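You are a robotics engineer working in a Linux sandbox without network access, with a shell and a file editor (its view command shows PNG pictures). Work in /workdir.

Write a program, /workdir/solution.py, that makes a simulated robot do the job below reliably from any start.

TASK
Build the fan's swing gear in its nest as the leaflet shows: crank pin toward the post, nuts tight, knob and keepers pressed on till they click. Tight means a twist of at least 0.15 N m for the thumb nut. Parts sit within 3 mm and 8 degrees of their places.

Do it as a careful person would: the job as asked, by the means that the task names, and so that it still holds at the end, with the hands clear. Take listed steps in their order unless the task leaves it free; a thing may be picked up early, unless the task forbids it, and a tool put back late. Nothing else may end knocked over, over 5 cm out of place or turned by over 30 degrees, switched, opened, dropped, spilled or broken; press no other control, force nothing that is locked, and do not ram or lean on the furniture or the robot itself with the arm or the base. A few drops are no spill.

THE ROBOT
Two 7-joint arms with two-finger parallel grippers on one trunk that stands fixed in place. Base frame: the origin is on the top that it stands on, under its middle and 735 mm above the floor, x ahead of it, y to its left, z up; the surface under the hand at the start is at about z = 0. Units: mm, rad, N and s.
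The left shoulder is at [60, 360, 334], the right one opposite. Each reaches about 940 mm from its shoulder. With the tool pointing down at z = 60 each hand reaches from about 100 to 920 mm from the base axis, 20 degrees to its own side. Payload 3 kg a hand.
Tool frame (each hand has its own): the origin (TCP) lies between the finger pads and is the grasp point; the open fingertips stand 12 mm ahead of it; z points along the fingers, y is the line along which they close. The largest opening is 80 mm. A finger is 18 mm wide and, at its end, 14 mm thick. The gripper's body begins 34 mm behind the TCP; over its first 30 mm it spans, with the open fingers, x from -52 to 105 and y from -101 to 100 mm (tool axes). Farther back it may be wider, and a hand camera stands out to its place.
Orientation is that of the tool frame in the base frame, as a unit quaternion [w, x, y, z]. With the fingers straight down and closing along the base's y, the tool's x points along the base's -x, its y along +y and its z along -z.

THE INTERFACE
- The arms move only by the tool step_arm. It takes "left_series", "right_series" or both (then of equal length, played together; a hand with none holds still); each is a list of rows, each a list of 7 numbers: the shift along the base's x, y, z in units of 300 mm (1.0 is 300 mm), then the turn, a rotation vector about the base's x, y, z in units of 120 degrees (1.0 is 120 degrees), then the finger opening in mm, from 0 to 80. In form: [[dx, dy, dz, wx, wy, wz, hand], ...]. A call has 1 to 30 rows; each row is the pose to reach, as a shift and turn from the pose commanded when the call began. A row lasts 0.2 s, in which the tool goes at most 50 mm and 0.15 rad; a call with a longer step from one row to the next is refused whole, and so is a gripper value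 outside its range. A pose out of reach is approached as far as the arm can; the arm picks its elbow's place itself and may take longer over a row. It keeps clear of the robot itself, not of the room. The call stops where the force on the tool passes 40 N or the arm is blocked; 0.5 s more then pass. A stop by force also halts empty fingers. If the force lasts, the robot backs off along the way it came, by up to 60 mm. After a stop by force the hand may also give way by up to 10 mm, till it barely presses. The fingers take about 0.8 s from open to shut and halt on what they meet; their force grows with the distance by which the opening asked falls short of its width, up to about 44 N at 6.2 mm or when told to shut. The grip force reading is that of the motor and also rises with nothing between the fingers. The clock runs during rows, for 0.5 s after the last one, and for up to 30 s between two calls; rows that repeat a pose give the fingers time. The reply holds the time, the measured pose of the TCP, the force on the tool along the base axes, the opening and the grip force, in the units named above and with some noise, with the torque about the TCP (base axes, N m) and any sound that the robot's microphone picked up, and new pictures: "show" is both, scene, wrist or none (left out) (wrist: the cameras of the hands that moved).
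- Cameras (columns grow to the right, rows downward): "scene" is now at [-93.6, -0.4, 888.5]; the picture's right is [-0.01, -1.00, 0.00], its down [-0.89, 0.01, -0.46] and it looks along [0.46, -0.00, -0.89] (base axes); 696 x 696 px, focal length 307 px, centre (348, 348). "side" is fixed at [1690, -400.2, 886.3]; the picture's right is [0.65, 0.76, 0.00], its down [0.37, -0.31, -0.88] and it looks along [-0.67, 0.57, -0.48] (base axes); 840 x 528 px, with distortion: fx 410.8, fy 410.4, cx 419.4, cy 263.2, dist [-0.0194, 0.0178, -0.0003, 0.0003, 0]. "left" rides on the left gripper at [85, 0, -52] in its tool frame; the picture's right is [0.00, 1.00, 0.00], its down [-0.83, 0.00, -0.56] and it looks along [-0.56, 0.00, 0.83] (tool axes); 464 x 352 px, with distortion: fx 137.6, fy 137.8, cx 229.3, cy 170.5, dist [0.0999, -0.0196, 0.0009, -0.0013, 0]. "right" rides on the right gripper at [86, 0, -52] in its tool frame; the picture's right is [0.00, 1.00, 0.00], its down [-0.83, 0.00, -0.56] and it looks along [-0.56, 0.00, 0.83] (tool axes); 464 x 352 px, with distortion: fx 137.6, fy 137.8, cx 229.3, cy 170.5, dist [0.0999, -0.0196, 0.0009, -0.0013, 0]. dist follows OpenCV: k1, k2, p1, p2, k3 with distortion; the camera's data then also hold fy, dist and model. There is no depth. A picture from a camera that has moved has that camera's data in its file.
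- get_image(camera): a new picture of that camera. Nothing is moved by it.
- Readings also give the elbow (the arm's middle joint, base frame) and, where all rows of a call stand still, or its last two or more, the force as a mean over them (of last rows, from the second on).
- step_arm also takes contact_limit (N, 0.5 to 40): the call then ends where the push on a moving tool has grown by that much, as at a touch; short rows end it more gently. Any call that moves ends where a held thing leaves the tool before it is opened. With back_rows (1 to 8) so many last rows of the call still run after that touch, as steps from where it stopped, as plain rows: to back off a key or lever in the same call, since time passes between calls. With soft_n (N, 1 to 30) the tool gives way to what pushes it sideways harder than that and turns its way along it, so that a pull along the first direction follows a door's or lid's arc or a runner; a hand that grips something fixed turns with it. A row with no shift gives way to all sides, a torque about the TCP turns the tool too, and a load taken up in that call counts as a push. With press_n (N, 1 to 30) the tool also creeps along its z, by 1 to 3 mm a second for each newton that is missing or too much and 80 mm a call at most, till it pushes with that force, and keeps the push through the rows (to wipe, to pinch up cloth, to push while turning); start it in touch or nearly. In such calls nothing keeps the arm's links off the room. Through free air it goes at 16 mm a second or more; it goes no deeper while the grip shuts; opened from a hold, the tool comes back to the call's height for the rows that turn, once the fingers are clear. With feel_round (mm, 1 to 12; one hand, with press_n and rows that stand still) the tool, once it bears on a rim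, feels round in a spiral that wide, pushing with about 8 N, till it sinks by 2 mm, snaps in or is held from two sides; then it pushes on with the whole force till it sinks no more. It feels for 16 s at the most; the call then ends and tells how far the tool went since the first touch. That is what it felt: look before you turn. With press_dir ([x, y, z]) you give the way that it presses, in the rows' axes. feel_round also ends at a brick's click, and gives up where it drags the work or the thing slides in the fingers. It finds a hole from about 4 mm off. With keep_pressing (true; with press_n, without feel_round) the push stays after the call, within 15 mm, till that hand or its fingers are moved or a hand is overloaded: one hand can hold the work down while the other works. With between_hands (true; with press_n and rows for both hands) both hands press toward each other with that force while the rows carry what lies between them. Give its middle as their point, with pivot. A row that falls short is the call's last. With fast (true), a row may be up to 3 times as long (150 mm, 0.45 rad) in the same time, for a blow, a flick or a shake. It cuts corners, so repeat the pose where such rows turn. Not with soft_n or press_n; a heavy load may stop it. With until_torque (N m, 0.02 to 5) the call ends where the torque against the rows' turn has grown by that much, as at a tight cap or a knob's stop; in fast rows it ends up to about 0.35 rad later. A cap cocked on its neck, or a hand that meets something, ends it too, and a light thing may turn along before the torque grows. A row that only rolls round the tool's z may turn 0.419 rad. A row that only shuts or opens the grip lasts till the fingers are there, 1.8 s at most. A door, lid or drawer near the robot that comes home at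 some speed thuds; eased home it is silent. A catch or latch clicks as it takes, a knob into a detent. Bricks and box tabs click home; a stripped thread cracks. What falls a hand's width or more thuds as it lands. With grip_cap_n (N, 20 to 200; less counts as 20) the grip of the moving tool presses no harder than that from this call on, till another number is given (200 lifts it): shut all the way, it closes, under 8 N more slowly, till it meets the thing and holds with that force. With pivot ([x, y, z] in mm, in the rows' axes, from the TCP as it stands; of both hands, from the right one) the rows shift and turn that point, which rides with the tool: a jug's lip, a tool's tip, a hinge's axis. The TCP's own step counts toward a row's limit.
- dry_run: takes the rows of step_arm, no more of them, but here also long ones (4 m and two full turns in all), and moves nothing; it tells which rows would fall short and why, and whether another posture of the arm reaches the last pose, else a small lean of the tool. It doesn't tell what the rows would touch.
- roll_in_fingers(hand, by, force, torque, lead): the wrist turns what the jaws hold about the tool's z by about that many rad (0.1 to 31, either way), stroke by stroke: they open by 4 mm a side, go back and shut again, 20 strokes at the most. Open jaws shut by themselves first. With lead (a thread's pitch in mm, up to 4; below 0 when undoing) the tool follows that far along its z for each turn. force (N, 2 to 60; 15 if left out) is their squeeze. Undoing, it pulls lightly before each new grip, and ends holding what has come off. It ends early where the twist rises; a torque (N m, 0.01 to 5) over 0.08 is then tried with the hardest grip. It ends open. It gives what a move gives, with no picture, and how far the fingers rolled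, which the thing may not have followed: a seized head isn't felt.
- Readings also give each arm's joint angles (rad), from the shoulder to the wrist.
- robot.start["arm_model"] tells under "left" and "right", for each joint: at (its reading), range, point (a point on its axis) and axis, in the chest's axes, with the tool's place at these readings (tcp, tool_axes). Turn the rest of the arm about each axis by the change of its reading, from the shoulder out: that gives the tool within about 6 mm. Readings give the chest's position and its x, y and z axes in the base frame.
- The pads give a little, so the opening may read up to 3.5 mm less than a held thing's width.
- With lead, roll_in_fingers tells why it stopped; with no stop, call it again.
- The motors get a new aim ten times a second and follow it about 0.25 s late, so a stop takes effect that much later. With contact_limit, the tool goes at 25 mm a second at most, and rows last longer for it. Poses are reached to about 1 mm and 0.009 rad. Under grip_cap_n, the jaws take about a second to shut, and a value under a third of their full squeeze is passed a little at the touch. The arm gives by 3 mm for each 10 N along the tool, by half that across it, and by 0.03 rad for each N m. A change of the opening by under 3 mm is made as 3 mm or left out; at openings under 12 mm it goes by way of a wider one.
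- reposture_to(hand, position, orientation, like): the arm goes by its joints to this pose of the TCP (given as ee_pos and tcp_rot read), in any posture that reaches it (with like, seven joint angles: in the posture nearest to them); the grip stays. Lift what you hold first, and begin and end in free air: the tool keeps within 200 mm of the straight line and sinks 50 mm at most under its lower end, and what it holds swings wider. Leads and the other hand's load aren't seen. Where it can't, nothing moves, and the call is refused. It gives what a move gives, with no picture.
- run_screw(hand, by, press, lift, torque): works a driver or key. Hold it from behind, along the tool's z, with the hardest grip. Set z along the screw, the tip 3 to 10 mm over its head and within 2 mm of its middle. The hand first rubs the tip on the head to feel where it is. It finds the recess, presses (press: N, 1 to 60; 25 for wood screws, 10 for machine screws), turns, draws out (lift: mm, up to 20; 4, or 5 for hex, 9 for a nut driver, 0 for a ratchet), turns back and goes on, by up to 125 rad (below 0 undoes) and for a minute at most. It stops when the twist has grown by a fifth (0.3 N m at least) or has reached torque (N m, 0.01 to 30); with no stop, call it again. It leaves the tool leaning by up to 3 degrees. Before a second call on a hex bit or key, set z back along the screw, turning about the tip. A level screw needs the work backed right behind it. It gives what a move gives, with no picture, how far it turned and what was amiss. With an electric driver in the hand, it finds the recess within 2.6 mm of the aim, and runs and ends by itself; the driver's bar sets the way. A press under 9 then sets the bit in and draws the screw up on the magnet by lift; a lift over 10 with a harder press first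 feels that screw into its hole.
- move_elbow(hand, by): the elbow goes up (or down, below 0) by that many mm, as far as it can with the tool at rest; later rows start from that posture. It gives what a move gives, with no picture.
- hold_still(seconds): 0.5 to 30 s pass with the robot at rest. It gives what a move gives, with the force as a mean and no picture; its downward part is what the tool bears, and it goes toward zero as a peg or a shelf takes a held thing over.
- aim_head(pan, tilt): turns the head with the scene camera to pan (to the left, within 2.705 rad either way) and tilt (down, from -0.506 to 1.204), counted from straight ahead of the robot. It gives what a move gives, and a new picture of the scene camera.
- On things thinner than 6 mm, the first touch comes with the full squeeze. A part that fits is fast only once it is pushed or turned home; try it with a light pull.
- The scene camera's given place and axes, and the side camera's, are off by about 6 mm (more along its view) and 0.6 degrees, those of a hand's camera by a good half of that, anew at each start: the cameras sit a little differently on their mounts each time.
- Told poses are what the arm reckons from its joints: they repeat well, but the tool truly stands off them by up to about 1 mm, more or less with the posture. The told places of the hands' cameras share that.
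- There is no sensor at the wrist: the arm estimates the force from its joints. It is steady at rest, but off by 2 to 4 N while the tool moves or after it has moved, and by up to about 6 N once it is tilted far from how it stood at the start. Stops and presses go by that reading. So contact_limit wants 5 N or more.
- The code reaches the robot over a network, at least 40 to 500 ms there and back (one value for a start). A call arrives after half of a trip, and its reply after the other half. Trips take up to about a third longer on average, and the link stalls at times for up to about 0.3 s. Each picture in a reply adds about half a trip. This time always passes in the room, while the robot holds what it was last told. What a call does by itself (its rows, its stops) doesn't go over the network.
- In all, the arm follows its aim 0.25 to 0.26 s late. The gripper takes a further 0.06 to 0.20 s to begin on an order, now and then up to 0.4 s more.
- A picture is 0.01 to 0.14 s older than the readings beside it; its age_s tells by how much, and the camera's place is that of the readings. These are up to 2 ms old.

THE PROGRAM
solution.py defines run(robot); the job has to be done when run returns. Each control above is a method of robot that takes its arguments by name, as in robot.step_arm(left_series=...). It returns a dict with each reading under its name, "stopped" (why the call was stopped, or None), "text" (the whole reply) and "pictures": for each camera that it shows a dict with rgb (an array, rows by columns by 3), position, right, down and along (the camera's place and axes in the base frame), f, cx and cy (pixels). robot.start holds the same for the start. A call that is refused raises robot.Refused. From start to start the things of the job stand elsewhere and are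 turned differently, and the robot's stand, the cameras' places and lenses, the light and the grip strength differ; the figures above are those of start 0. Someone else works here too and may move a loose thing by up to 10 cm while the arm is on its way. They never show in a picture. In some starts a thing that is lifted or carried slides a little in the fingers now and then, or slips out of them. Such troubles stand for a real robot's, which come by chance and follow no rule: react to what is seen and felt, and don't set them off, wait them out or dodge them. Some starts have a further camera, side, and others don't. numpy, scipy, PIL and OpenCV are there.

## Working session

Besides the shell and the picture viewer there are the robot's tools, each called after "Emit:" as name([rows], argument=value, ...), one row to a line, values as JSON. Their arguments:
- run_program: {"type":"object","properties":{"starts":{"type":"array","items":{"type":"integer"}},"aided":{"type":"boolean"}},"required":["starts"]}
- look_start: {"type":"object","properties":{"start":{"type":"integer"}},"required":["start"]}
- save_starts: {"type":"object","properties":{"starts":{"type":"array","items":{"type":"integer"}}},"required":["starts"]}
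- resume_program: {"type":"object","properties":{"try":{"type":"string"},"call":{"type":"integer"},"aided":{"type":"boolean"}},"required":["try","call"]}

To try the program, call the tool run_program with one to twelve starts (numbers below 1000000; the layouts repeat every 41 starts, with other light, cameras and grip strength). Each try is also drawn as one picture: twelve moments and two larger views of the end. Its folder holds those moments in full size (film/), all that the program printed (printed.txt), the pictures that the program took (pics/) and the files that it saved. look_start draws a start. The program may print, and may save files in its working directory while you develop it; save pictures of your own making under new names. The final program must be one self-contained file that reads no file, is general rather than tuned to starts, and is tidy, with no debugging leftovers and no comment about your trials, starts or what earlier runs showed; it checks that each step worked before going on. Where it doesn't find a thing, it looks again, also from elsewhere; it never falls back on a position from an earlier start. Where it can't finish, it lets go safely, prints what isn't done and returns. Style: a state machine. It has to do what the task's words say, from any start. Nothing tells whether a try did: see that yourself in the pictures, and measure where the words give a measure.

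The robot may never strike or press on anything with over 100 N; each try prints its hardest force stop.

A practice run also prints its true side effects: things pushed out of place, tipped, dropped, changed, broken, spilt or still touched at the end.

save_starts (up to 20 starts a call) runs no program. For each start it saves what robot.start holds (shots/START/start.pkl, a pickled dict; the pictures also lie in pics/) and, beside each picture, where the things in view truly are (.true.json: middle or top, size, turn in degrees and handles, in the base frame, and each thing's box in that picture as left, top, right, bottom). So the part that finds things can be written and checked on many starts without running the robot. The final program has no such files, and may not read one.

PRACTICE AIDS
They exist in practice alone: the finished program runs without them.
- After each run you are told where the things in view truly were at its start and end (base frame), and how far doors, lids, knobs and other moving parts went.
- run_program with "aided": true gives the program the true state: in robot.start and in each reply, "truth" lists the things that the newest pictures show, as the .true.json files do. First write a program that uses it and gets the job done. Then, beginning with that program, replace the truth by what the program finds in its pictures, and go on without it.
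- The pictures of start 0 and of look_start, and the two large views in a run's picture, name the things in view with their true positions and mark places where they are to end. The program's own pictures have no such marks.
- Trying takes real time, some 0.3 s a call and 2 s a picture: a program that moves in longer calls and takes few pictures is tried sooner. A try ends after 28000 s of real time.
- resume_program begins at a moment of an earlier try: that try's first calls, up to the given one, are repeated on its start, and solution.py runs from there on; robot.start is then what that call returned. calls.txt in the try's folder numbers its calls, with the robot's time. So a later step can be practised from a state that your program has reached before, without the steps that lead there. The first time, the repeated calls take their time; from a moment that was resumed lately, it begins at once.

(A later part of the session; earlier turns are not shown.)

View /tmp/o.png

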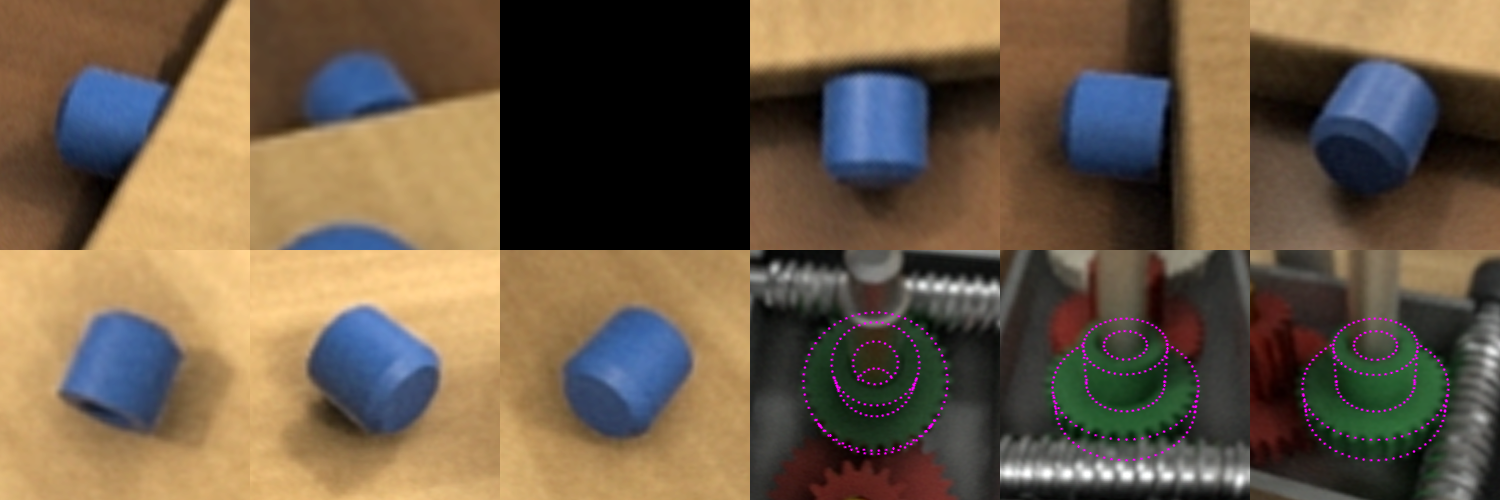

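```bash
cd /workdir && ls -la . src dev dev/keep && wc -l src/*.py && cat final.sh mk.sh head.txt
```

```text
.:
total 176
drwxr-xr-x   8 agent agent   4096 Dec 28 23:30 .
drwxr-xr-x  22 root  root    4096 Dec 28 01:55 ..
drwxr-xr-x   3 agent agent   4096 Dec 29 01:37 dev
-rw-r--r--   1 agent agent    769 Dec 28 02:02 dump.py
-rwxr-xr-x   1 agent agent    344 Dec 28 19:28 final.sh
-rw-r--r--   1 agent agent    601 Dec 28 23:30 head.txt
-rwxr-xr-x   1 agent agent    227 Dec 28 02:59 mk.sh
drwxr-xr-x   2 agent agent   4096 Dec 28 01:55 pics
-rwxr-xr-x   1 agent agent    209 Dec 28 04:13 pr.sh
drwxr-xr-x 136 agent agent   4096 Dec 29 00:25 runs
drwxr-xr-x  22 agent agent   4096 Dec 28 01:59 shots
-rw-r--r--   1 agent agent 123074 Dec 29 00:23 solution.py
drwxr-xr-x   2 agent agent   4096 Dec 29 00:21 src
drwxr-xr-x   3 agent agent   4096 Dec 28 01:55 start0

dev:
total 88
drwxr-xr-x 3 agent agent 4096 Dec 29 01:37 .
drwxr-xr-x 8 agent agent 4096 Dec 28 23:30 ..
-rw-r--r-- 1 agent agent  607 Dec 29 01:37 audit.py
-rw-r--r-- 1 agent agent 2161 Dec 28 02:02 base0.py
-rw-r--r-- 1 agent agent  969 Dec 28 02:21 cell0.py
-rw-r--r-- 1 agent agent 1113 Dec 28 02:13 col0.py
-rw-r--r-- 1 agent agent 1935 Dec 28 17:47 falls.py
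-rw-r--r-- 1 agent agent 1384 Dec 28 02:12 geo.py
-rw-r--r-- 1 agent agent 5840 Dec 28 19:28 harness.py
drwxr-xr-x 3 agent agent 4096 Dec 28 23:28 keep
-rw-r--r-- 1 agent agent 2254 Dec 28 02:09 kin0.py
-rw-r--r-- 1 agent agent 2170 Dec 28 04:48 load.py
-rw-r--r-- 1 agent agent  899 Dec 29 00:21 offline.py
-rw-r--r-- 1 agent agent 2131 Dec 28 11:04 run_drop.py
-rw-r--r-- 1 agent agent  105 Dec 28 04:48 run_full.py
-rw-r--r-- 1 agent agent  829 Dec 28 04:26 run_log.py
-rw-r--r-- 1 agent agent 3320 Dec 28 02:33 shapefit.py
-rw-r--r-- 1 agent agent 1961 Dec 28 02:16 simple.py
-rw-r--r-- 1 agent agent 2373 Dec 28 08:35 stub.py
-rw-r--r-- 1 agent agent  993 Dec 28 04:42 tr.py
-rw-r--r-- 1 agent agent  799 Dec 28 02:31 view.py

dev/keep:
total 124
drwxr-xr-x 3 agent agent   4096 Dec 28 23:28 .
drwxr-xr-x 3 agent agent   4096 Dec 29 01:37 ..
-rw-r--r-- 1 agent agent 113823 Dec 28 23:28 final_A.py
drwxr-xr-x 2 agent agent   4096 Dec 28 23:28 src_A

src:
total 140
drwxr-xr-x 2 agent agent  4096 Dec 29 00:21 .
drwxr-xr-x 8 agent agent  4096 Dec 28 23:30 ..
-rw-r--r-- 1 agent agent  3435 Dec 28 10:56 10_base.py
-rw-r--r-- 1 agent agent  5786 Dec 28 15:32 20_kin.py
-rw-r--r-- 1 agent agent  8114 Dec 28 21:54 30_shapes.py
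-rw-r--r-- 1 agent agent  6661 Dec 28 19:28 35_parts.py
-rw-r--r-- 1 agent agent 13216 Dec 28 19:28 40_arm.py
-rw-r--r-- 1 agent agent 11624 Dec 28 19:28 50_vision.py
-rw-r--r-- 1 agent agent 10783 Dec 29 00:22 60_cell.py
-rw-r--r-- 1 agent agent 11917 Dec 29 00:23 70_find.py
-rw-r--r-- 1 agent agent  5976 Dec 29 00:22 75_scout.py
-rw-r--r-- 1 agent agent 17926 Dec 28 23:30 80_plan.py
-rw-r--r-- 1 agent agent 21691 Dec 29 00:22 90_job.py
   129 src/10_base.py
   115 src/20_kin.py
   203 src/30_shapes.py
   108 src/35_parts.py
   278 src/40_arm.py
   238 src/50_vision.py
   211 src/60_cell.py
   208 src/70_find.py
   108 src/75_scout.py
   338 src/80_plan.py
   467 src/90_job.py
  2403 total
#!/bin/bash
# builds the final solution: no harness, no DEV lines
cd /workdir; { cat head.txt; cat src/*.py | grep -v '#DEV'; printf '\n\ndef run(robot):\n    Job(robot).run()\n'; } > ${1:-solution.py}
python3 -c "import ast;ast.parse(open('${1:-solution.py}').read())"; grep -n '.\{121,\}\|dev(\|true(' ${1:-solution.py}; wc ${1:-solution.py}
#!/bin/bash
# builds the practice solution: sources + harness + the run() given on stdin
cd /workdir; cat src/*.py dev/harness.py > solution.py; cat >> solution.py; python3 -c "import ast;ast.parse(open('solution.py').read())"
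"""Builds the fan's swing gear in its nest, in the order of the leaflet.

The hand cameras are calibrated on the gear case, and the loose parts are mapped by fitting their models
to pictures. Each step then runs through the states of Job:

    choose -> approach -> grip -> carry -> align -> insert -> (screw, tighten | press) -> release -> verify

A part that cannot go straight to its seat is first put down for a new grip, raked into the open, or freed
of a neighbour. A step that fails leads to recover, which clears the hand and looks for the part again.
Lengths are in mm and angles in rad.
"""
```

```bash
cd /workdir && cat src/90_job.py
```

```text
# ---------------------------------------------------------------- the job

CALIBRATION_VIEWS = rad([(-30, 41, 28), (45, 11, 28), (100, 45, 10), (165, 26, 40)])
NUT_PITCH, NUT_TRAVEL, NUT_TCP, NUT_OPENING = 1.0, 6.05, 15.0, 36
NUT_LEAD = NUT_PITCH / (2 * np.pi)
TIGHT, TOO_TIGHT = 0.17, 0.6
STROKES = (2.0, 0.12, 0.12, 0.12, 0.12, 0.12, 0.12)
PUSHES = (15, 22, 30)
PIN_GRIP = vec(CRANK_THROW, 0, 57 + FINGERTIP)
BOSS = Shape(Cylinder(10.9, 45, 49.5))
PIN, CAPPED_PIN = Shape(CRANK.shape.solids[-1]), Shape(Cylinder(6.5, 54.3, 65.3, (CRANK_THROW, 0)))
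CRANK_STEP, LINK_STEP, KEEPER_STEP = ([kind for kind, _ in STEPS].index(kind) for kind in (CRANK, LINK, KEEPER))
GLARE = 0.68
MOST_SETBACKS = 12


class Job:
    """The state machine. Each state is a method that returns the next state."""

    def __init__(self, robot):
        self.robot, self.cell = robot, Cell(robot)
        self.scout = Scout(self.cell)
        self.calibrated = self.tight = False
        self.step = self.setbacks = self.blocks = self.proud = 0
        self.shunned = []
        self.part = self.plan = self.held = self.goal = self.last_seen = None

    def run(self):
        state = self.find_case
        while state:
            try:
                state = state()
            except (Trouble, self.robot.Refused, ValueError, IndexError, cv2.error) as trouble:
                print(f'Step {self.step + 1}: {trouble}')
                self.setbacks += 1
                state = self.recover
            if state and self.setbacks > MOST_SETBACKS:
                state = self.give_up()

    @property
    def kind(self):
        return STEPS[self.step][0]

    @property
    def seat(self):
        return self.cell.case.pose @ STEPS[self.step][1]

    @property
    def arm(self):
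        return self.cell.arms[self.cell.active]

    # -- getting to know the table

    def find_case(self):
        cell = self.cell
        for hand, slant in product(HANDS, rad([25, 10])):
            if cell.find_case(cell.look_at(cell.board((0, 0, 10)), 300, slant + 0.05 * self.setbacks, hands=[hand])):
                return self.calibrate
        raise Trouble('the gear case is not to be seen')

    def calibrate(self):
        cell = self.cell
        middle = cell.board((0, -10, 25))
        pictures = [cell.look_at(middle, 150, slant, sight, hands=[hand], yaws=[yaw * MIRROR[hand][1]])
                    for hand in HANDS for yaw, slant, sight in CALIBRATION_VIEWS]
        support = cell.calibrate(pictures)
        dev('  calibrated', round(support, 2), cell.board.p, np.degrees(cell.board.yaw))  #DEV
        if support < 0.45:
            raise Trouble('the pictures of the gear case do not agree')
        self.calibrated = True
        cell.loose = [Part(kind, cell.board @ kind.home) for kind, _ in STEPS if kind.home is not None]
        return self.survey

    def survey(self):
        """Maps the parts that are missing.

        One that is nowhere on the table may have fallen into its seat, or else lie where the map shows another.
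        """
        cell = self.cell
        self.scout.survey(self.last_seen)
        if any(part.kind is self.kind for part in cell.loose):
            return self.choose
        self.setbacks += 1
        if self.setbacks > 3:
            cell.loose = [part for part in cell.loose if part.kind.home is not None]
        self.part, self.goal = Part(self.kind, self.seat), self.seat
        cell.fitted.append(self.part)
        return self.verify

    def lose_track(self):
        """Takes the part off the map, to be looked for again."""
        cell, self.last_seen = self.cell, self.part.centre
        cell.loose = [part for part in cell.loose if part is not self.part]
        cell.fitted = [part for part in cell.fitted if part is not self.part]
        self.part = self.held = None

    def next_step(self):
        self.step, self.setbacks, self.shunned, self.tight = self.step + 1, 0, [], False
        self.part = self.last_seen = None
        return self.true_crank if self.step in (LINK_STEP, KEEPER_STEP, len(STEPS)) else self.choose

    # -- picking

    def choose(self):
        cell = self.cell
        if self.step == len(STEPS):
            return self.finish if self.all_clicked() else self.press_on_top
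        planners = [Planner(cell, part, self.shunned) for part in cell.loose if part.kind is self.kind]
        if not planners:
            return self.survey
        found = best_plan(planners, bool(self.shunned))
        if found is None:
            self.part = planners[0].part
            raise Trouble(f'no grip on the {self.kind.name}')
        self.plan, self.part, self.blocks = found[1], found[1].part, 0
        dev('  plan', round(found[0], 2), self.plan.to_seat, 'risk', round(self.plan.risk, 1), self.plan.hand, dt(self.part.pose @ self.plan.grip.pose), '->', dt(self.plan.goal @ self.plan.grip.pose))  #DEV
        return self.approach

    def approach(self):
        """Stops just above the part and checks that it still lies as mapped."""
        cell, part, grip = self.cell, self.part, self.plan.grip
        tool = part.pose @ grip.pose
        self.shunned.append((self.plan.hand, tool))
        cell.travel(self.plan.hand, self.plan.pick_posture)
        top = max(part.points[:, 2].max(), cell.board.p[2] + 12)
        above = top + 7 - tool(hand_corners(self.plan.opening))[:, 2].min()
        self.arm.come_down(tool, above, opening=self.plan.opening, contact_limit=14)
        picture = cell.photo(cell.active)
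        lying = abs(part.pose.axis[2]) < 0.9
        if lying and part.kind is not SHAFT:
            spread = (0.7, 0.7, 0, 0, 0, 0.02)
        else:
            spread = (2, 2, 0.5, 0, 0, 0.05 * (lying or part.kind.fits is not None))
        pose, support = fit_body(part, [picture], spread, [*cell.things(part), cell.rim()])
        dev('  near', pose.p - part.pose.p, np.degrees(rot_log(pose.R @ part.pose.R.T)), round(support, 2), Part(part.kind, pose).centre, true(picture, part.kind))  #DEV
        if support < 0.33 or np.linalg.norm(pose(part.shape.centre) - part.centre) > 2.5 + 0.5 * self.setbacks:
            raise Trouble(f'the {part.kind.name} is not where it was')
        part.pose = pose
        self.arm.go((pose @ grip.pose).raised(above))
        return self.rake if self.plan.place_posture is None else self.grip

    def grip(self):
        cell, arm, part, grip = self.cell, self.arm, self.part, self.plan.grip
        tool = part.pose @ grip.pose
        tips = tool(fingertips(self.plan.opening))
        if part.pose.axis[2] < 0.7 and (tips[:, 2] - cell.ground(tips)).min() < 1.5:
            arm.move(tool.raised(-4), 1, hold=1, contact_limit=6)
            dev('  touched', arm.tool.p - tool.p, arm.force)  #DEV
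        else:
            arm.move(tool, 5, hold=1, contact_limit=10)
        if arm.aim.p[2] > tool.p[2] + 2:
            raise Trouble('the fingers met something on the way down')
        arm.set_opening(0)
        dev('  width', arm.width, arm.force, arm.tool.p - (part.pose @ grip.pose).p)  #DEV
        self.check_grip()
        held = arm.tool.inv() @ part.pose
        self.held = held.shifted(-held(grip.pose.p) * (0, 1, 0))
        cell.loose.remove(part)
        arm.load = self.held(part.shape.creases[0][::5])
        self.in_hand(cell.photo(arm.hand))  #DEV
        return self.carry
  #DEV
    def in_hand(self, picture):  #DEV
        part = Part(self.part.kind, picture.tool @ self.held)  #DEV
        dev('  in hand TRUE', [((t[0] - part.centre) @ picture.tool.R, t[1:]) for t in true(picture, part.kind) if np.linalg.norm(t[0] - part.centre) < 25])  #DEV

    def grips_part(self):
        return abs(self.arm.width - self.plan.grip.width + 1) < 2.5

    def check_grip(self):
        if not self.grips_part():
            raise Trouble(f'the fingers do not hold the {self.part.kind.name}')

    def carry(self):
        self.cell.travel(self.plan.hand, self.plan.place_posture)
        self.check_grip()
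        self.goal = self.plan.goal
        above = self.kind.entry + 8 if self.plan.to_seat else 20
        self.arm.come_down(self.goal @ self.held.inv(), above, contact_limit=12)
        return self.align if self.plan.to_seat else self.set_down

    def let_go(self):
        arm = self.arm
        self.part.pose, self.held = arm.tool @ self.held, None
        arm.load = np.zeros((0, 3))
        arm.set_opening(self.plan.grip.narrow)

    def lower_to_board(self):
        self.arm.move(self.goal.raised(-1) @ self.held.inv(), 2, hold=1, contact_limit=6)
        self.let_go()
        self.arm.rise()

    def set_down(self):
        """Puts the part on the board, to be picked again in a better way."""
        self.shunned = []
        self.lower_to_board()
        return self.find_again

    def rake(self):
        """Sets one finger down behind the part and pushes it into the open."""
        arm, part = self.arm, self.part
        stroke = (self.plan.goal.p - part.pose.p) * (1, 1, 0)
        arm.move(part.pose @ self.plan.grip.pose, 3, hold=1, contact_limit=8)
        start = arm.aim
        dev('  behind', arm.tool.p - (part.pose @ self.plan.grip.pose).p, arm.force)  #DEV
        arm.move(start.shifted(stroke + RAKE_GAP * unit(stroke)), 3, hold=3, contact_limit=12)
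        dev('  raked', arm.aim.p - start.p, stroke, arm.force)  #DEV
        arm.move(arm.aim.shifted(-RAKE_GAP * unit(stroke)))
        part.pose = part.pose.shifted(arm.aim.p - start.p)
        arm.rise()
        return self.find_again

    def find_again(self):
        """Maps a part anew after it was moved on the board."""
        kind = self.part.kind
        self.setbacks += 1
        self.lose_track()
        self.scout.inspect(kind, self.last_seen)
        return self.survey

    # -- fitting

    def align(self):
        """Brings the part right over its seat, by a picture that shows both."""
        cell, arm, part = self.cell, self.arm, self.part
        in_case = cell.case.pose.inv() @ self.plan.goal
        for _ in range(3):
            self.check_grip()
            picture = cell.photo(arm.hand)
            part.pose = picture.tool @ self.held
            self.in_hand(picture)  #DEV
            case, _ = fit_body(cell.case, [picture], (1, 1, 1, 0.003, 0.003, 0.003), [part, *cell.fitted],
                               reaches=(3, 2, 1.5, 1.5))
            self.goal = case @ in_case
            dev('  case', case.p - cell.case.pose.p, round(_, 2), 'error', self.goal.p - part.pose.p, np.degrees(rot_log(self.goal.R @ part.pose.R.T)))  #DEV
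            if np.linalg.norm((self.goal.p - part.pose.p)[:2]) < 0.4:
                break
            arm.go(self.goal.raised(self.kind.entry + 4) @ part.pose.inv() @ arm.aim, hold=1)
        return self.insert

    def offset(self):
        """How far the part in the hand is from its seat."""
        return self.arm.tool.p - (self.goal @ self.held.inv()).p

    def straighten(self):
        """Takes back most of a sideways drift, so that nothing is left leaning."""
        drift = self.offset() * (1, 1, 0)
        self.arm.move(self.arm.aim.shifted(-unit(drift) * max(np.linalg.norm(drift) - 0.7, 0)), 1, hold=1)

    def insert(self):
        """Lowers the part till it bears. A few mm may be left over where it has slid down in the fingers."""
        arm, kind = self.arm, self.kind
        arm.move(arm.aim.raised(-self.offset()[2] - 2), 2, hold=1, contact_limit=7)
        dev('  short by', round(self.offset()[2], 2), self.offset()[:2], arm.force)  #DEV
        self.check_grip()
        if self.offset()[2] > kind.proud + 1.5:
            arm.press(10, 2, feel_round=3 + 2 * self.blocks)
            dev('  felt, short by', round(self.offset()[2], 2), self.offset()[:2], arm.force, extra(self.cell.reply))  #DEV
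            self.check_grip()
            if self.offset()[2] > max(kind.proud + 3.5, 5.5):
                raise Trouble(f'the {kind.name} does not go in')
            self.straighten()
        return {NUT: self.screw, KNOB: self.press, KEEPER: self.press}.get(kind, self.release)

    def leave_in_seat(self):
        self.part.pose, self.held = self.goal, None
        self.arm.load = np.zeros((0, 3))
        self.cell.fitted.append(self.part)

    def release(self):
        self.leave_in_seat()
        self.arm.set_opening(self.plan.grip.narrow)
        return self.verify

    def screw(self):
        """Runs the nut down its stud. The hand drifts as it rolls, so it is set right between the runs."""
        if self.held is None:
            self.cell.hover(self.goal.p + NUT_TCP * UP, HEADINGS, self.proud, NUT_OPENING)
        else:
            self.leave_in_seat()
            self.proud = NUT_TRAVEL
        arm = self.arm
        for _ in range(4):
            rolled, tight = arm.roll(float(np.clip(self.proud / NUT_LEAD + 2, 3, 31)), 0.2, NUT_PITCH)
            self.proud -= rolled * NUT_LEAD
            dev('  rolled', rolled, tight, arm.tool.p - self.goal.p)  #DEV
            tool = tool_pose(self.goal.p + (NUT_TCP + max(self.proud, 0)) * UP, tool_yaw(arm.aim))
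            arm.move(tool, 3, hold=1, opening=NUT_OPENING, contact_limit=10)
            if self.proud < (1 if tight else 0):
                break
        return self.tighten

    def tighten(self):
        """Turns the nut on with the full grip. Its twist is read at rest, as the drop when the fingers let go."""
        arm, stud = self.arm, self.goal.p
        for stroke in 3 * STROKES:
            if stroke == max(STROKES):
                arm.wind_back(sum(STROKES) + 0.3, stud)
            arm.set_opening(0)
            if abs(arm.width - NUT.width + 1) > 2.5:
                raise Trouble('the fingers do not hold the nut')
            arm.turn(-stroke, stud, until_torque=TOO_TIGHT)
            loaded = arm.twist
            dev('  twist', stroke, round(loaded, 3), arm.width, arm.reading('finger_force'), arm.tool.p - stud, arm.q[6])  #DEV
            arm.set_opening(NUT_OPENING)
            dev('    drop', round(loaded - arm.twist, 3))  #DEV
            self.tight = loaded - arm.twist > TIGHT
            if self.tight:
                return self.verify
        raise Trouble('the nut does not get tight')

    def push_fits(self):
        """The push-on parts that are on their pins, or being put there, the latest first."""
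        parts = self.cell.fitted + [self.part] * (self.held is not None)
        return [part for part in reversed(parts) if part.kind in CAPS]

    def all_clicked(self):
        return self.cell.clicked >= len(self.push_fits())

    def push_till_click(self, forces):
        """Pushes harder and harder, and then eases off. A force of None is the most that the arm gives."""
        arm = self.arm
        for force in forces:
            if not self.all_clicked():
                if force:
                    arm.press(force, 8)
                else:
                    arm.move(arm.aim.raised(-18), 2, hold=1)
                dev('  pressed', force, arm.tool.p - self.goal.p, arm.force, extra(self.cell.reply)[1:])  #DEV
        arm.press(7, 6)
        dev('  eased', arm.tool.p - self.goal.p, arm.force)  #DEV

    def press(self):
        self.push_till_click(PUSHES)
        self.straighten()
        return self.release

    def press_on_top(self):
        """Presses with the shut fingertips on the parts of which one has not clicked."""
        self.setbacks += 1
        for part in self.push_fits():
            if not self.all_clicked():
                top = self.cell.hover(part.pose((0, 0, part.kind.height + FINGERTIP)), HEADINGS, part.kind.proud + 6, 0)
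                self.arm.move(top.raised(-2), 2, hold=1, contact_limit=7)
                dev('  touch', self.arm.tool.p - top.p)  #DEV
                self.push_till_click((*PUSHES, None))
        if not self.all_clicked() and self.setbacks > 2:
            print('No click was heard, though the knob and keepers were pressed as hard as the arm can.')
            self.cell.clicked = len(self.push_fits())
        return self.verify if self.part else self.true_crank

    def verify(self):
        """Looks whether the part sits in its seat, and decides what is still to be done with it."""
        part, kind = self.part, self.kind
        found, support = self.scout.near(part)
        seated = support > 0.3 and found.lies_at(part.pose)
        on_pin = support > 0.3 and np.linalg.norm((found.centre - part.centre)[:2]) < 2.5
        if kind is NUT and on_pin and not (seated and self.tight):
            self.setbacks, self.proud = self.setbacks + 1, max(found.centre[2] - part.centre[2], 0)
            return self.screw
        if kind in CAPS and on_pin:
            return self.next_step if self.all_clicked() else self.press_on_top
        if seated and (self.tight or not kind.proud):
            return self.next_step
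        print(f'Step {self.step + 1}: the {kind.name} is not in its seat')
        self.lose_track()
        self.setbacks, self.tight = self.setbacks + 1, False
        if support > 0.45:
            self.cell.loose.append(found)
        return self.survey

    # -- the crank's turn

    def crank_turn(self, picture, pin, span):
        """How doubtful a picture of the crank is, the pose of its boss, and the turn of the pin from there.

        Glare on the lid makes it as bright as the boss, and then the edges mislead.
        """
        cell, crank = self.cell, self.cell.fitted[CRANK_STEP]
        others = [body for body in cell.things(crank) if body.distance(crank.pose((CRANK_THROW, 0, 62))) > 0]
        seat = cell.case.pose @ STEPS[CRANK_STEP][1]
        boss, boss_support = fit_body(Body(BOSS, seat), [picture], (1.5, 1.5, 0.3, 0, 0, 0),
                                      others + [Body(pin, seat)], reaches=(3, 2, 1.5, 1.5))
        on_boss, on_lid = (picture.brightness(boss(circle(radius, (0, 0, 49.5))[0])) for radius in (9, 15))
        turns = rad(np.arange(-span, span + 1, 3))
        shifts = rot_z(turns) @ (CRANK_THROW * seat.R[:, 0]) - CRANK_THROW * seat.R[:, 0]
        turn = turns[picture.edge_match(Body(pin, boss), shifts, others).argmax()]
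        pose, support = fit_body(Body(pin, boss @ Pose(R=rot_z(turn))), [picture], (0.2, 1, 0.3, 0, 0, 0), others,
                                 boss.R @ rot_z(turn), (2, 1.5, 1.5))
        x, y, _ = boss.inv()(pose((CRANK_THROW, 0, 0)))
        dev('  crank', np.degrees(turn), np.degrees(np.arctan2(y, x)).round(1), boss.p - seat.p, round(boss_support, 2), round(support, 2), round(on_lid / on_boss, 2), true(picture, CRANK))  #DEV
        doubt = 2 * (min(support, boss_support) < 0.3) + on_lid / on_boss
        return doubt, boss, np.arctan2(y, x)

    def true_crank(self):
        """Checks that the crank pin still points at the post, and turns the crank back if not."""
        cell, seat = self.cell, self.cell.case.pose @ STEPS[CRANK_STEP][1]
        pin, span = CAPPED_PIN if self.step > KEEPER_STEP else PIN, 45 if self.step > LINK_STEP else 180
        for _ in range(4):
            views = []
            for side in (0, np.pi):
                if not views or views[0][0] > GLARE:
                    tool = cell.hover(seat(PIN_GRIP), [seat.yaw + side], 16, 30)
                    views.append(self.crank_turn(cell.photo(cell.active), pin, span))
            doubt, boss, turn = min(views, key=lambda view: view[0])
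            if doubt > 2 or abs(turn) < rad(3 if doubt < GLARE else 9):
                return self.choose
            self.turn_crank(tool, boss, turn)
        print('The crank pin may not point quite at the post.')
        return self.choose

    def turn_crank(self, tool, crank, turn):
        """Takes the pin between the fingertips and moves it round toward the post."""
        arm, stroke = self.arm, np.clip(turn, -0.7, 0.7)
        at_pin = Pose(crank(rot_z(turn) @ PIN_GRIP), rot_z(stroke) @ tool.R)
        arm.go(at_pin.raised(16))
        arm.go(at_pin, 4, hold=1, contact_limit=8)
        arm.set_opening(0)
        arm.turn(-stroke, crank.p)
        arm.set_opening(30)

    # -- the end, and setbacks

    def finish(self):
        for arm in self.cell.arms.values():
            arm.withdraw()
        print('The swing gear is built.')

    def put_aside(self):
        self.part.pose = self.arm.tool @ self.held
        self.plan = Planner(self.cell, self.part).put_aside(self.plan)

    def recover(self):
        """Gets the hand clear, and goes on from what it still holds."""
        if not self.calibrated:
            return self.find_case
        if self.held is not None and self.grips_part():
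            self.arm.rise()
            self.blocks += 1
            if self.blocks > 1:
                self.put_aside()
            return self.carry
        if self.held is not None:
            self.let_go()
        self.arm.set_opening(max(self.arm.opening, self.arm.width + 8))
        self.arm.rise()
        if self.part in self.cell.fitted:
            return self.verify
        if self.part is not None:
            self.lose_track()
        return self.survey if self.step < len(STEPS) else self.finish

    def give_up(self):
        """Puts down what the hand holds, clears the table and says what is left."""
        with suppress(Trouble, self.robot.Refused):
            if self.held is not None and self.grips_part():
                self.arm.rise()
                self.put_aside()
                self.carry()
                self.lower_to_board()
        for arm in self.cell.arms.values():
            with suppress(Trouble, self.robot.Refused):
                arm.set_opening(max(arm.opening, arm.width + 8))
                arm.withdraw()
        print('Not done:', ', '.join(kind.name for kind, _ in STEPS[self.step:]) or 'the last check')
```

```bash
cd /workdir && cat src/70_find.py
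```

```text
# ---------------------------------------------------------------- finding a part and how it lies

Fit = namedtuple('Fit', 'score pose contrast support')
LOOKALIKES = {'grey': ('grey', 'green', 'blue', 'brass', 'any')}


def disc(radius):
    return cv2.getStructuringElement(cv2.MORPH_ELLIPSE, (2 * int(radius) + 1,) * 2)


def spread_directions(step):
    """Rotations that point z all over the sphere, about a step apart."""
    return [rot_z(heading) @ rot_y(tilt) for tilt in np.linspace(0, np.pi, round(np.pi / step) + 1)
            for heading in np.linspace(0, 2 * np.pi, max(round(2 * np.pi * np.sin(tilt) / step), 1), endpoint=False)]


class Search:
    """The search for one kind of part among all that is known to stand on the table."""

    MARGIN = 120

    def __init__(self, cell, kind):
        self.cell, self.kind = cell, kind
        self.known = [*cell.things(), *cell.scenery(), cell.rim()]
        self.tint, self.padded_tint = lru_cache(self.tint), lru_cache(self.padded_tint)

    def tint(self, picture):
        """The picture in the part's colour; NaN where something known could look the same."""
        colours = LOOKALIKES.get(self.kind.colour, (self.kind.colour, 'any'))
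        unsure = picture.silhouette(*[body for body in self.cell.things() if body.colour in colours], holes=False)
        unsure |= picture.shadow_of([body for body in self.cell.scenery() if body.colour in colours])
        unsure = cv2.dilate(unsure, disc(2)) | ~picture.usable
        if self.kind.colour != 'grey':
            unsure |= picture.rgb[..., 1] > 245
        return np.where(unsure, np.nan, picture.tint(self.kind.colour))

    # -- where

    def patches(self, picture, points, cell_size):
        """For a level grid of points, how much of a patch of the part's colour and size lies there."""
        pixels = picture.project(points)
        tint = self.tint(picture)[picture.indices(pixels)]
        tint[TABLE.distance(self.cell.board.inv()(points)) > 0] = np.nan
        filled = np.nan_to_num(tint, nan=1.0)
        patches = cv2.morphologyEx(filled, cv2.MORPH_TOPHAT, disc((0.8 * self.kind.girth + 4) / cell_size))
        middle, around = (cv2.GaussianBlur(patches * np.isfinite(tint), (0, 0), share * self.kind.girth / cell_size)
                          for share in (0.3, 1.0))
        return middle - around

    def level_grid(self, middle, size, cell_size):
        grid = lattice(size, size, 0, cell_size)
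        return (middle + grid).reshape(round(len(grid) ** 0.5), -1, 3)

    def sightings(self, picture):
        """Places where a picture may show the part, each with a score."""
        eye = picture.camera.p
        points = self.level_grid(eye * (1, 1, 0) + UP * (self.cell.board.p[2] + 5), 280, 2)
        score = self.patches(picture, points, 2) * ramp(np.linalg.norm(points - eye, axis=-1), 520, 200)
        peaks = (score == ndimage.maximum_filter(score, int(self.kind.shape.radius) + 5)) & (score > 0.12)
        return list(zip(score[peaks], points[peaks]))

    def meeting_point(self, pictures, near):
        """The point near a guess at which all pictures show a patch like the part, and its score."""
        found, size = [], 30 + self.kind.shape.radius
        for height in self.cell.ground(near + lattice(8, 8, 0, 8)).min() + np.arange(5, 75, 7):
            points = self.level_grid(near * (1, 1, 0) + UP * height, size + self.kind.girth, size / 30)
            score = np.min([self.patches(picture, points, size / 30) for picture in pictures], 0)
            score *= ramp(np.linalg.norm((points - near)[..., :2], axis=-1), size + 10, 0) ** 0.5 * (1 - height / 200)
            found.append((score.max(), points.reshape(-1, 3)[score.argmax()]))
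            if len(pictures) == 1:
                break
        return max(found, key=lambda pair: pair[0])

    # -- how it lies

    def padded_tint(self, picture):
        return np.pad(np.nan_to_num(self.tint(picture), nan=0.4), self.MARGIN, constant_values=0.4)

    def contrasts(self, picture, part, shifts):
        """For each shift, how much more of the part's colour lies inside its outline than just outside."""
        inside = picture.silhouette(part)
        if not inside.any():
            return np.zeros(len(shifts))
        x, y, w, h = cv2.boundingRect(inside)
        inside = np.pad(inside[y:y + h, x:x + w], 5)
        ring = cv2.dilate(inside, disc(3 + (w + h > 70))) - inside
        moves = picture.project(part.centre + shifts) - picture.project(part.centre)
        reach = int(min(np.abs(moves).max() + 2, self.MARGIN - 5))
        x, y = x + self.MARGIN - 5 - reach, y + self.MARGIN - 5 - reach
        window = self.padded_tint(picture)[y:y + h + 10 + 2 * reach, x:x + w + 10 + 2 * reach]
        scores = cv2.matchTemplate(window, np.float32(inside / inside.sum() - ring / ring.sum()), cv2.TM_CCORR)
        return ndimage.map_coordinates(scores, (moves + reach).T[::-1], order=1)

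    def shifted_best(self, pictures, pose, shifts):
        part = Part(self.kind, pose)
        scores = np.mean([self.contrasts(picture, part, shifts) for picture in pictures], 0)
        sunk = self.cell.ground(part.centre + shifts) - part.points[:, 2].min() - shifts[:, 2]
        scores -= 0.03 * np.maximum(sunk - 2 - BOARD_TOP * self.cell.by_the_edge(part), 0)
        return scores.max(), pose.shifted(shifts[scores.argmax()])

    def climb(self, pictures, pose, turns):
        """Turns and shifts the part for as long as its outline fits better."""
        radius = self.kind.shape.radius
        best = self.shifted_best(pictures, pose, lattice(6, 6, 6, 1) * (radius + 25) / 50)
        for turn in turns:
            for _ in range(3):
                score, pose = best
                for axis, side in product(pose.R.T[:2 + (self.kind.fits is not None)], SIDES):
                    tried = best[1].turned(rot_vec(axis * side * turn), best[1](self.kind.shape.centre))
                    best = max(best, self.shifted_best(pictures, tried, lattice(3, 3, 3, 1) * (radius + 25) / 60),
                               key=lambda pair: pair[0])
                if best[0] < score + 0.004:
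                    break
        return best

    def rough_poses(self, pictures, point):
        """Poses whose outline fits: the best upright one, and the best few that lie otherwise."""
        kind, shape = self.kind, self.kind.shape
        rolls = rad(np.arange(0, 360, 20)) if kind.sides else [0.0]
        shifts = lattice(6, 6, 4, 1) * (shape.radius + 12) / 10
        turns = [tilt @ rot_z(roll) for tilt in spread_directions(rad(45 if kind.sides else 22.5)) for roll in rolls]
        found = [self.shifted_best(pictures, Pose(point - R @ shape.centre, R), shifts) for R in turns]
        upright = max(found[:len(rolls)], key=lambda pair: pair[0])[1]
        starts = []
        for _, pose in sorted(found, key=lambda pair: -pair[0]):
            if len(starts) < 4 and all(abs(pose.axis @ other.axis) < 0.88 for other in starts):
                starts.append(pose)
        poses = [self.climb(pictures, upright, [])[1]]
        poses += [self.climb(pictures, pose, rad([12, 6, 3]))[1] for pose in starts]
        flips = [np.eye(3), rot_y(np.pi)] + [rot_z(np.pi), rot_z(np.pi) @ rot_y(np.pi)] * bool(kind.sides)
        return [pose @ Pose().turned(flip, shape.centre) for pose in poses for flip in flips]

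    def edge_evidence(self, pictures, pose, shifts):
        scores = [picture.edge_match(Part(self.kind, pose), shifts, self.known) for picture in pictures]
        return np.mean(scores, 0) / len(self.kind.shape.creases[0])

    def polished(self, pictures, pose, tilt=0.08):
        """Fits the edges, starting from a rough pose."""
        kind, nowhere = self.kind, np.zeros((1, 3))
        shifts = lattice(3, 3, 3, 1) * (kind.shape.radius + 40) / 70
        pose = pose.shifted(shifts[self.edge_evidence(pictures, pose, shifts).argmax()])
        turn = 0.08 * (kind.fits is not None or (tilt == 0 and abs(pose.axis[2]) < 0.99))
        pose, support = fit_body(Part(kind, pose), pictures, (1.5, 1.5, 1.5, tilt, tilt, turn), self.known,
                                 pose.R if tilt else np.eye(3))
        colour = self.shifted_best(pictures, pose, nowhere)[0]
        edges = self.edge_evidence(pictures, pose, nowhere)[0]
        return Fit(colour + 2 * edges + self.likelihood(Part(kind, pose), tilt == 0), pose, colour, support)

    def likelihood(self, part, resting):
        """A part is likely to rest on the ground, and cannot lie in it."""
        if self.cell.by_the_edge(part):
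            return 0.12 * resting
        gap = self.cell.height_of(part)
        return 0.3 * resting * ramp(gap, 4.5, 3) - 0.3 * ramp(gap, -1.3, -3)

    def resting_poses(self, fits):
        """The poses to be expected near those that were fitted: level, lying on the ground, or in the part's holder."""
        parts = [Part(self.kind, fit.pose) for fit in fits]
        poses = [part.pose.turned(rot_vec(np.cross(part.pose.axis, UP)), part.centre)
                 for part in parts if angle_between(part.pose.axis, UP) < rad(20)][:1]
        if self.kind is NUT:
            poses += [pose @ NUT.flip.raised(4) for pose in poses]
        for part in parts[:3]:
            pose = part.laid_down()
            if angle_between(pose.axis, part.pose.axis) < rad(12) and pose.axis[2] < 0.95:
                poses.append(pose)
        if self.kind in CAPS:
            turns = [np.eye(3), rot_y(np.pi), *(rot_z(rad(np.arange(0, 360, 20))) @ ALONG_X)]
            poses += [Pose(parts[0].centre - R @ self.kind.shape.centre, R) for R in turns]
        if self.kind.home is not None:
            holder = Part(self.kind, self.cell.board @ self.kind.home)
            poses += [holder.pose] * bool(holder.distance(parts[0].centre) < 10)
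        return [Pose(pose.p, rot_z(pose.yaw)) if pose.axis[2] > 0.9 else pose for pose in poses]

    def with_pin_found(self, pictures, pose):
        """The crank turned about its axis till its pin meets the pictures."""
        pin, shifts = Shape(CRANK.shape.solids[-1]), lattice(0.5, 0.5, 0.5, 0.5)
        poses = [pose @ Pose(R=rot_z(turn)) for turn in rad(np.arange(0, 360, 6))]
        return max(poses, key=lambda turned: sum(
            picture.edge_match(Body(pin, turned), shifts, [Part(CRANK, turned)]) for picture in pictures).max())

    def with_bore_found(self, pictures, pose):
        """A cap turned end for end, if need be, so that its bore lies where the pictures show a dark spot."""
        votes = 0.0
        for picture, (z, side) in product(pictures, ((0, -1), (self.kind.height, 1))):
            end, eye = pose([z * UP]), picture.camera.p
            facing = side * pose.axis @ unit(eye - end[0])
            if facing > 0.3 and not any(body.hides(end, eye)[0] for body in self.known):
                middle, rim = (picture.brightness(pose(circle(radius, z * UP)[0])) for radius in (1.2, 5))
                dev('    end', side, round(facing, 2), round(middle / rim, 2))  #DEV
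                votes += side * facing * (middle / rim - 0.8)
        return pose if votes >= 0 else pose @ self.kind.flip

    def best_fit(self, pictures, point):
        """How the part most likely lies near a point."""
        fits = [self.polished(pictures, pose) for pose in self.rough_poses(pictures, point)]
        fits.sort(key=lambda fit: -fit.score)
        resting = [self.polished(pictures, pose, 0) for pose in self.resting_poses(fits)]
        fit = max(fits[:1] + resting, key=lambda fit: fit.score)
        if self.kind is CRANK:
            fit = self.polished(pictures, self.with_pin_found(pictures, fit.pose), 0.03 * (fit.pose.axis[2] < 0.9999))
        if self.kind in CAPS:
            fit = fit._replace(pose=self.with_bore_found(pictures, fit.pose))
        if self.kind.two_ended and fit.pose.axis[2] < 0:
            fit = fit._replace(pose=fit.pose @ self.kind.flip)
        return fit
```

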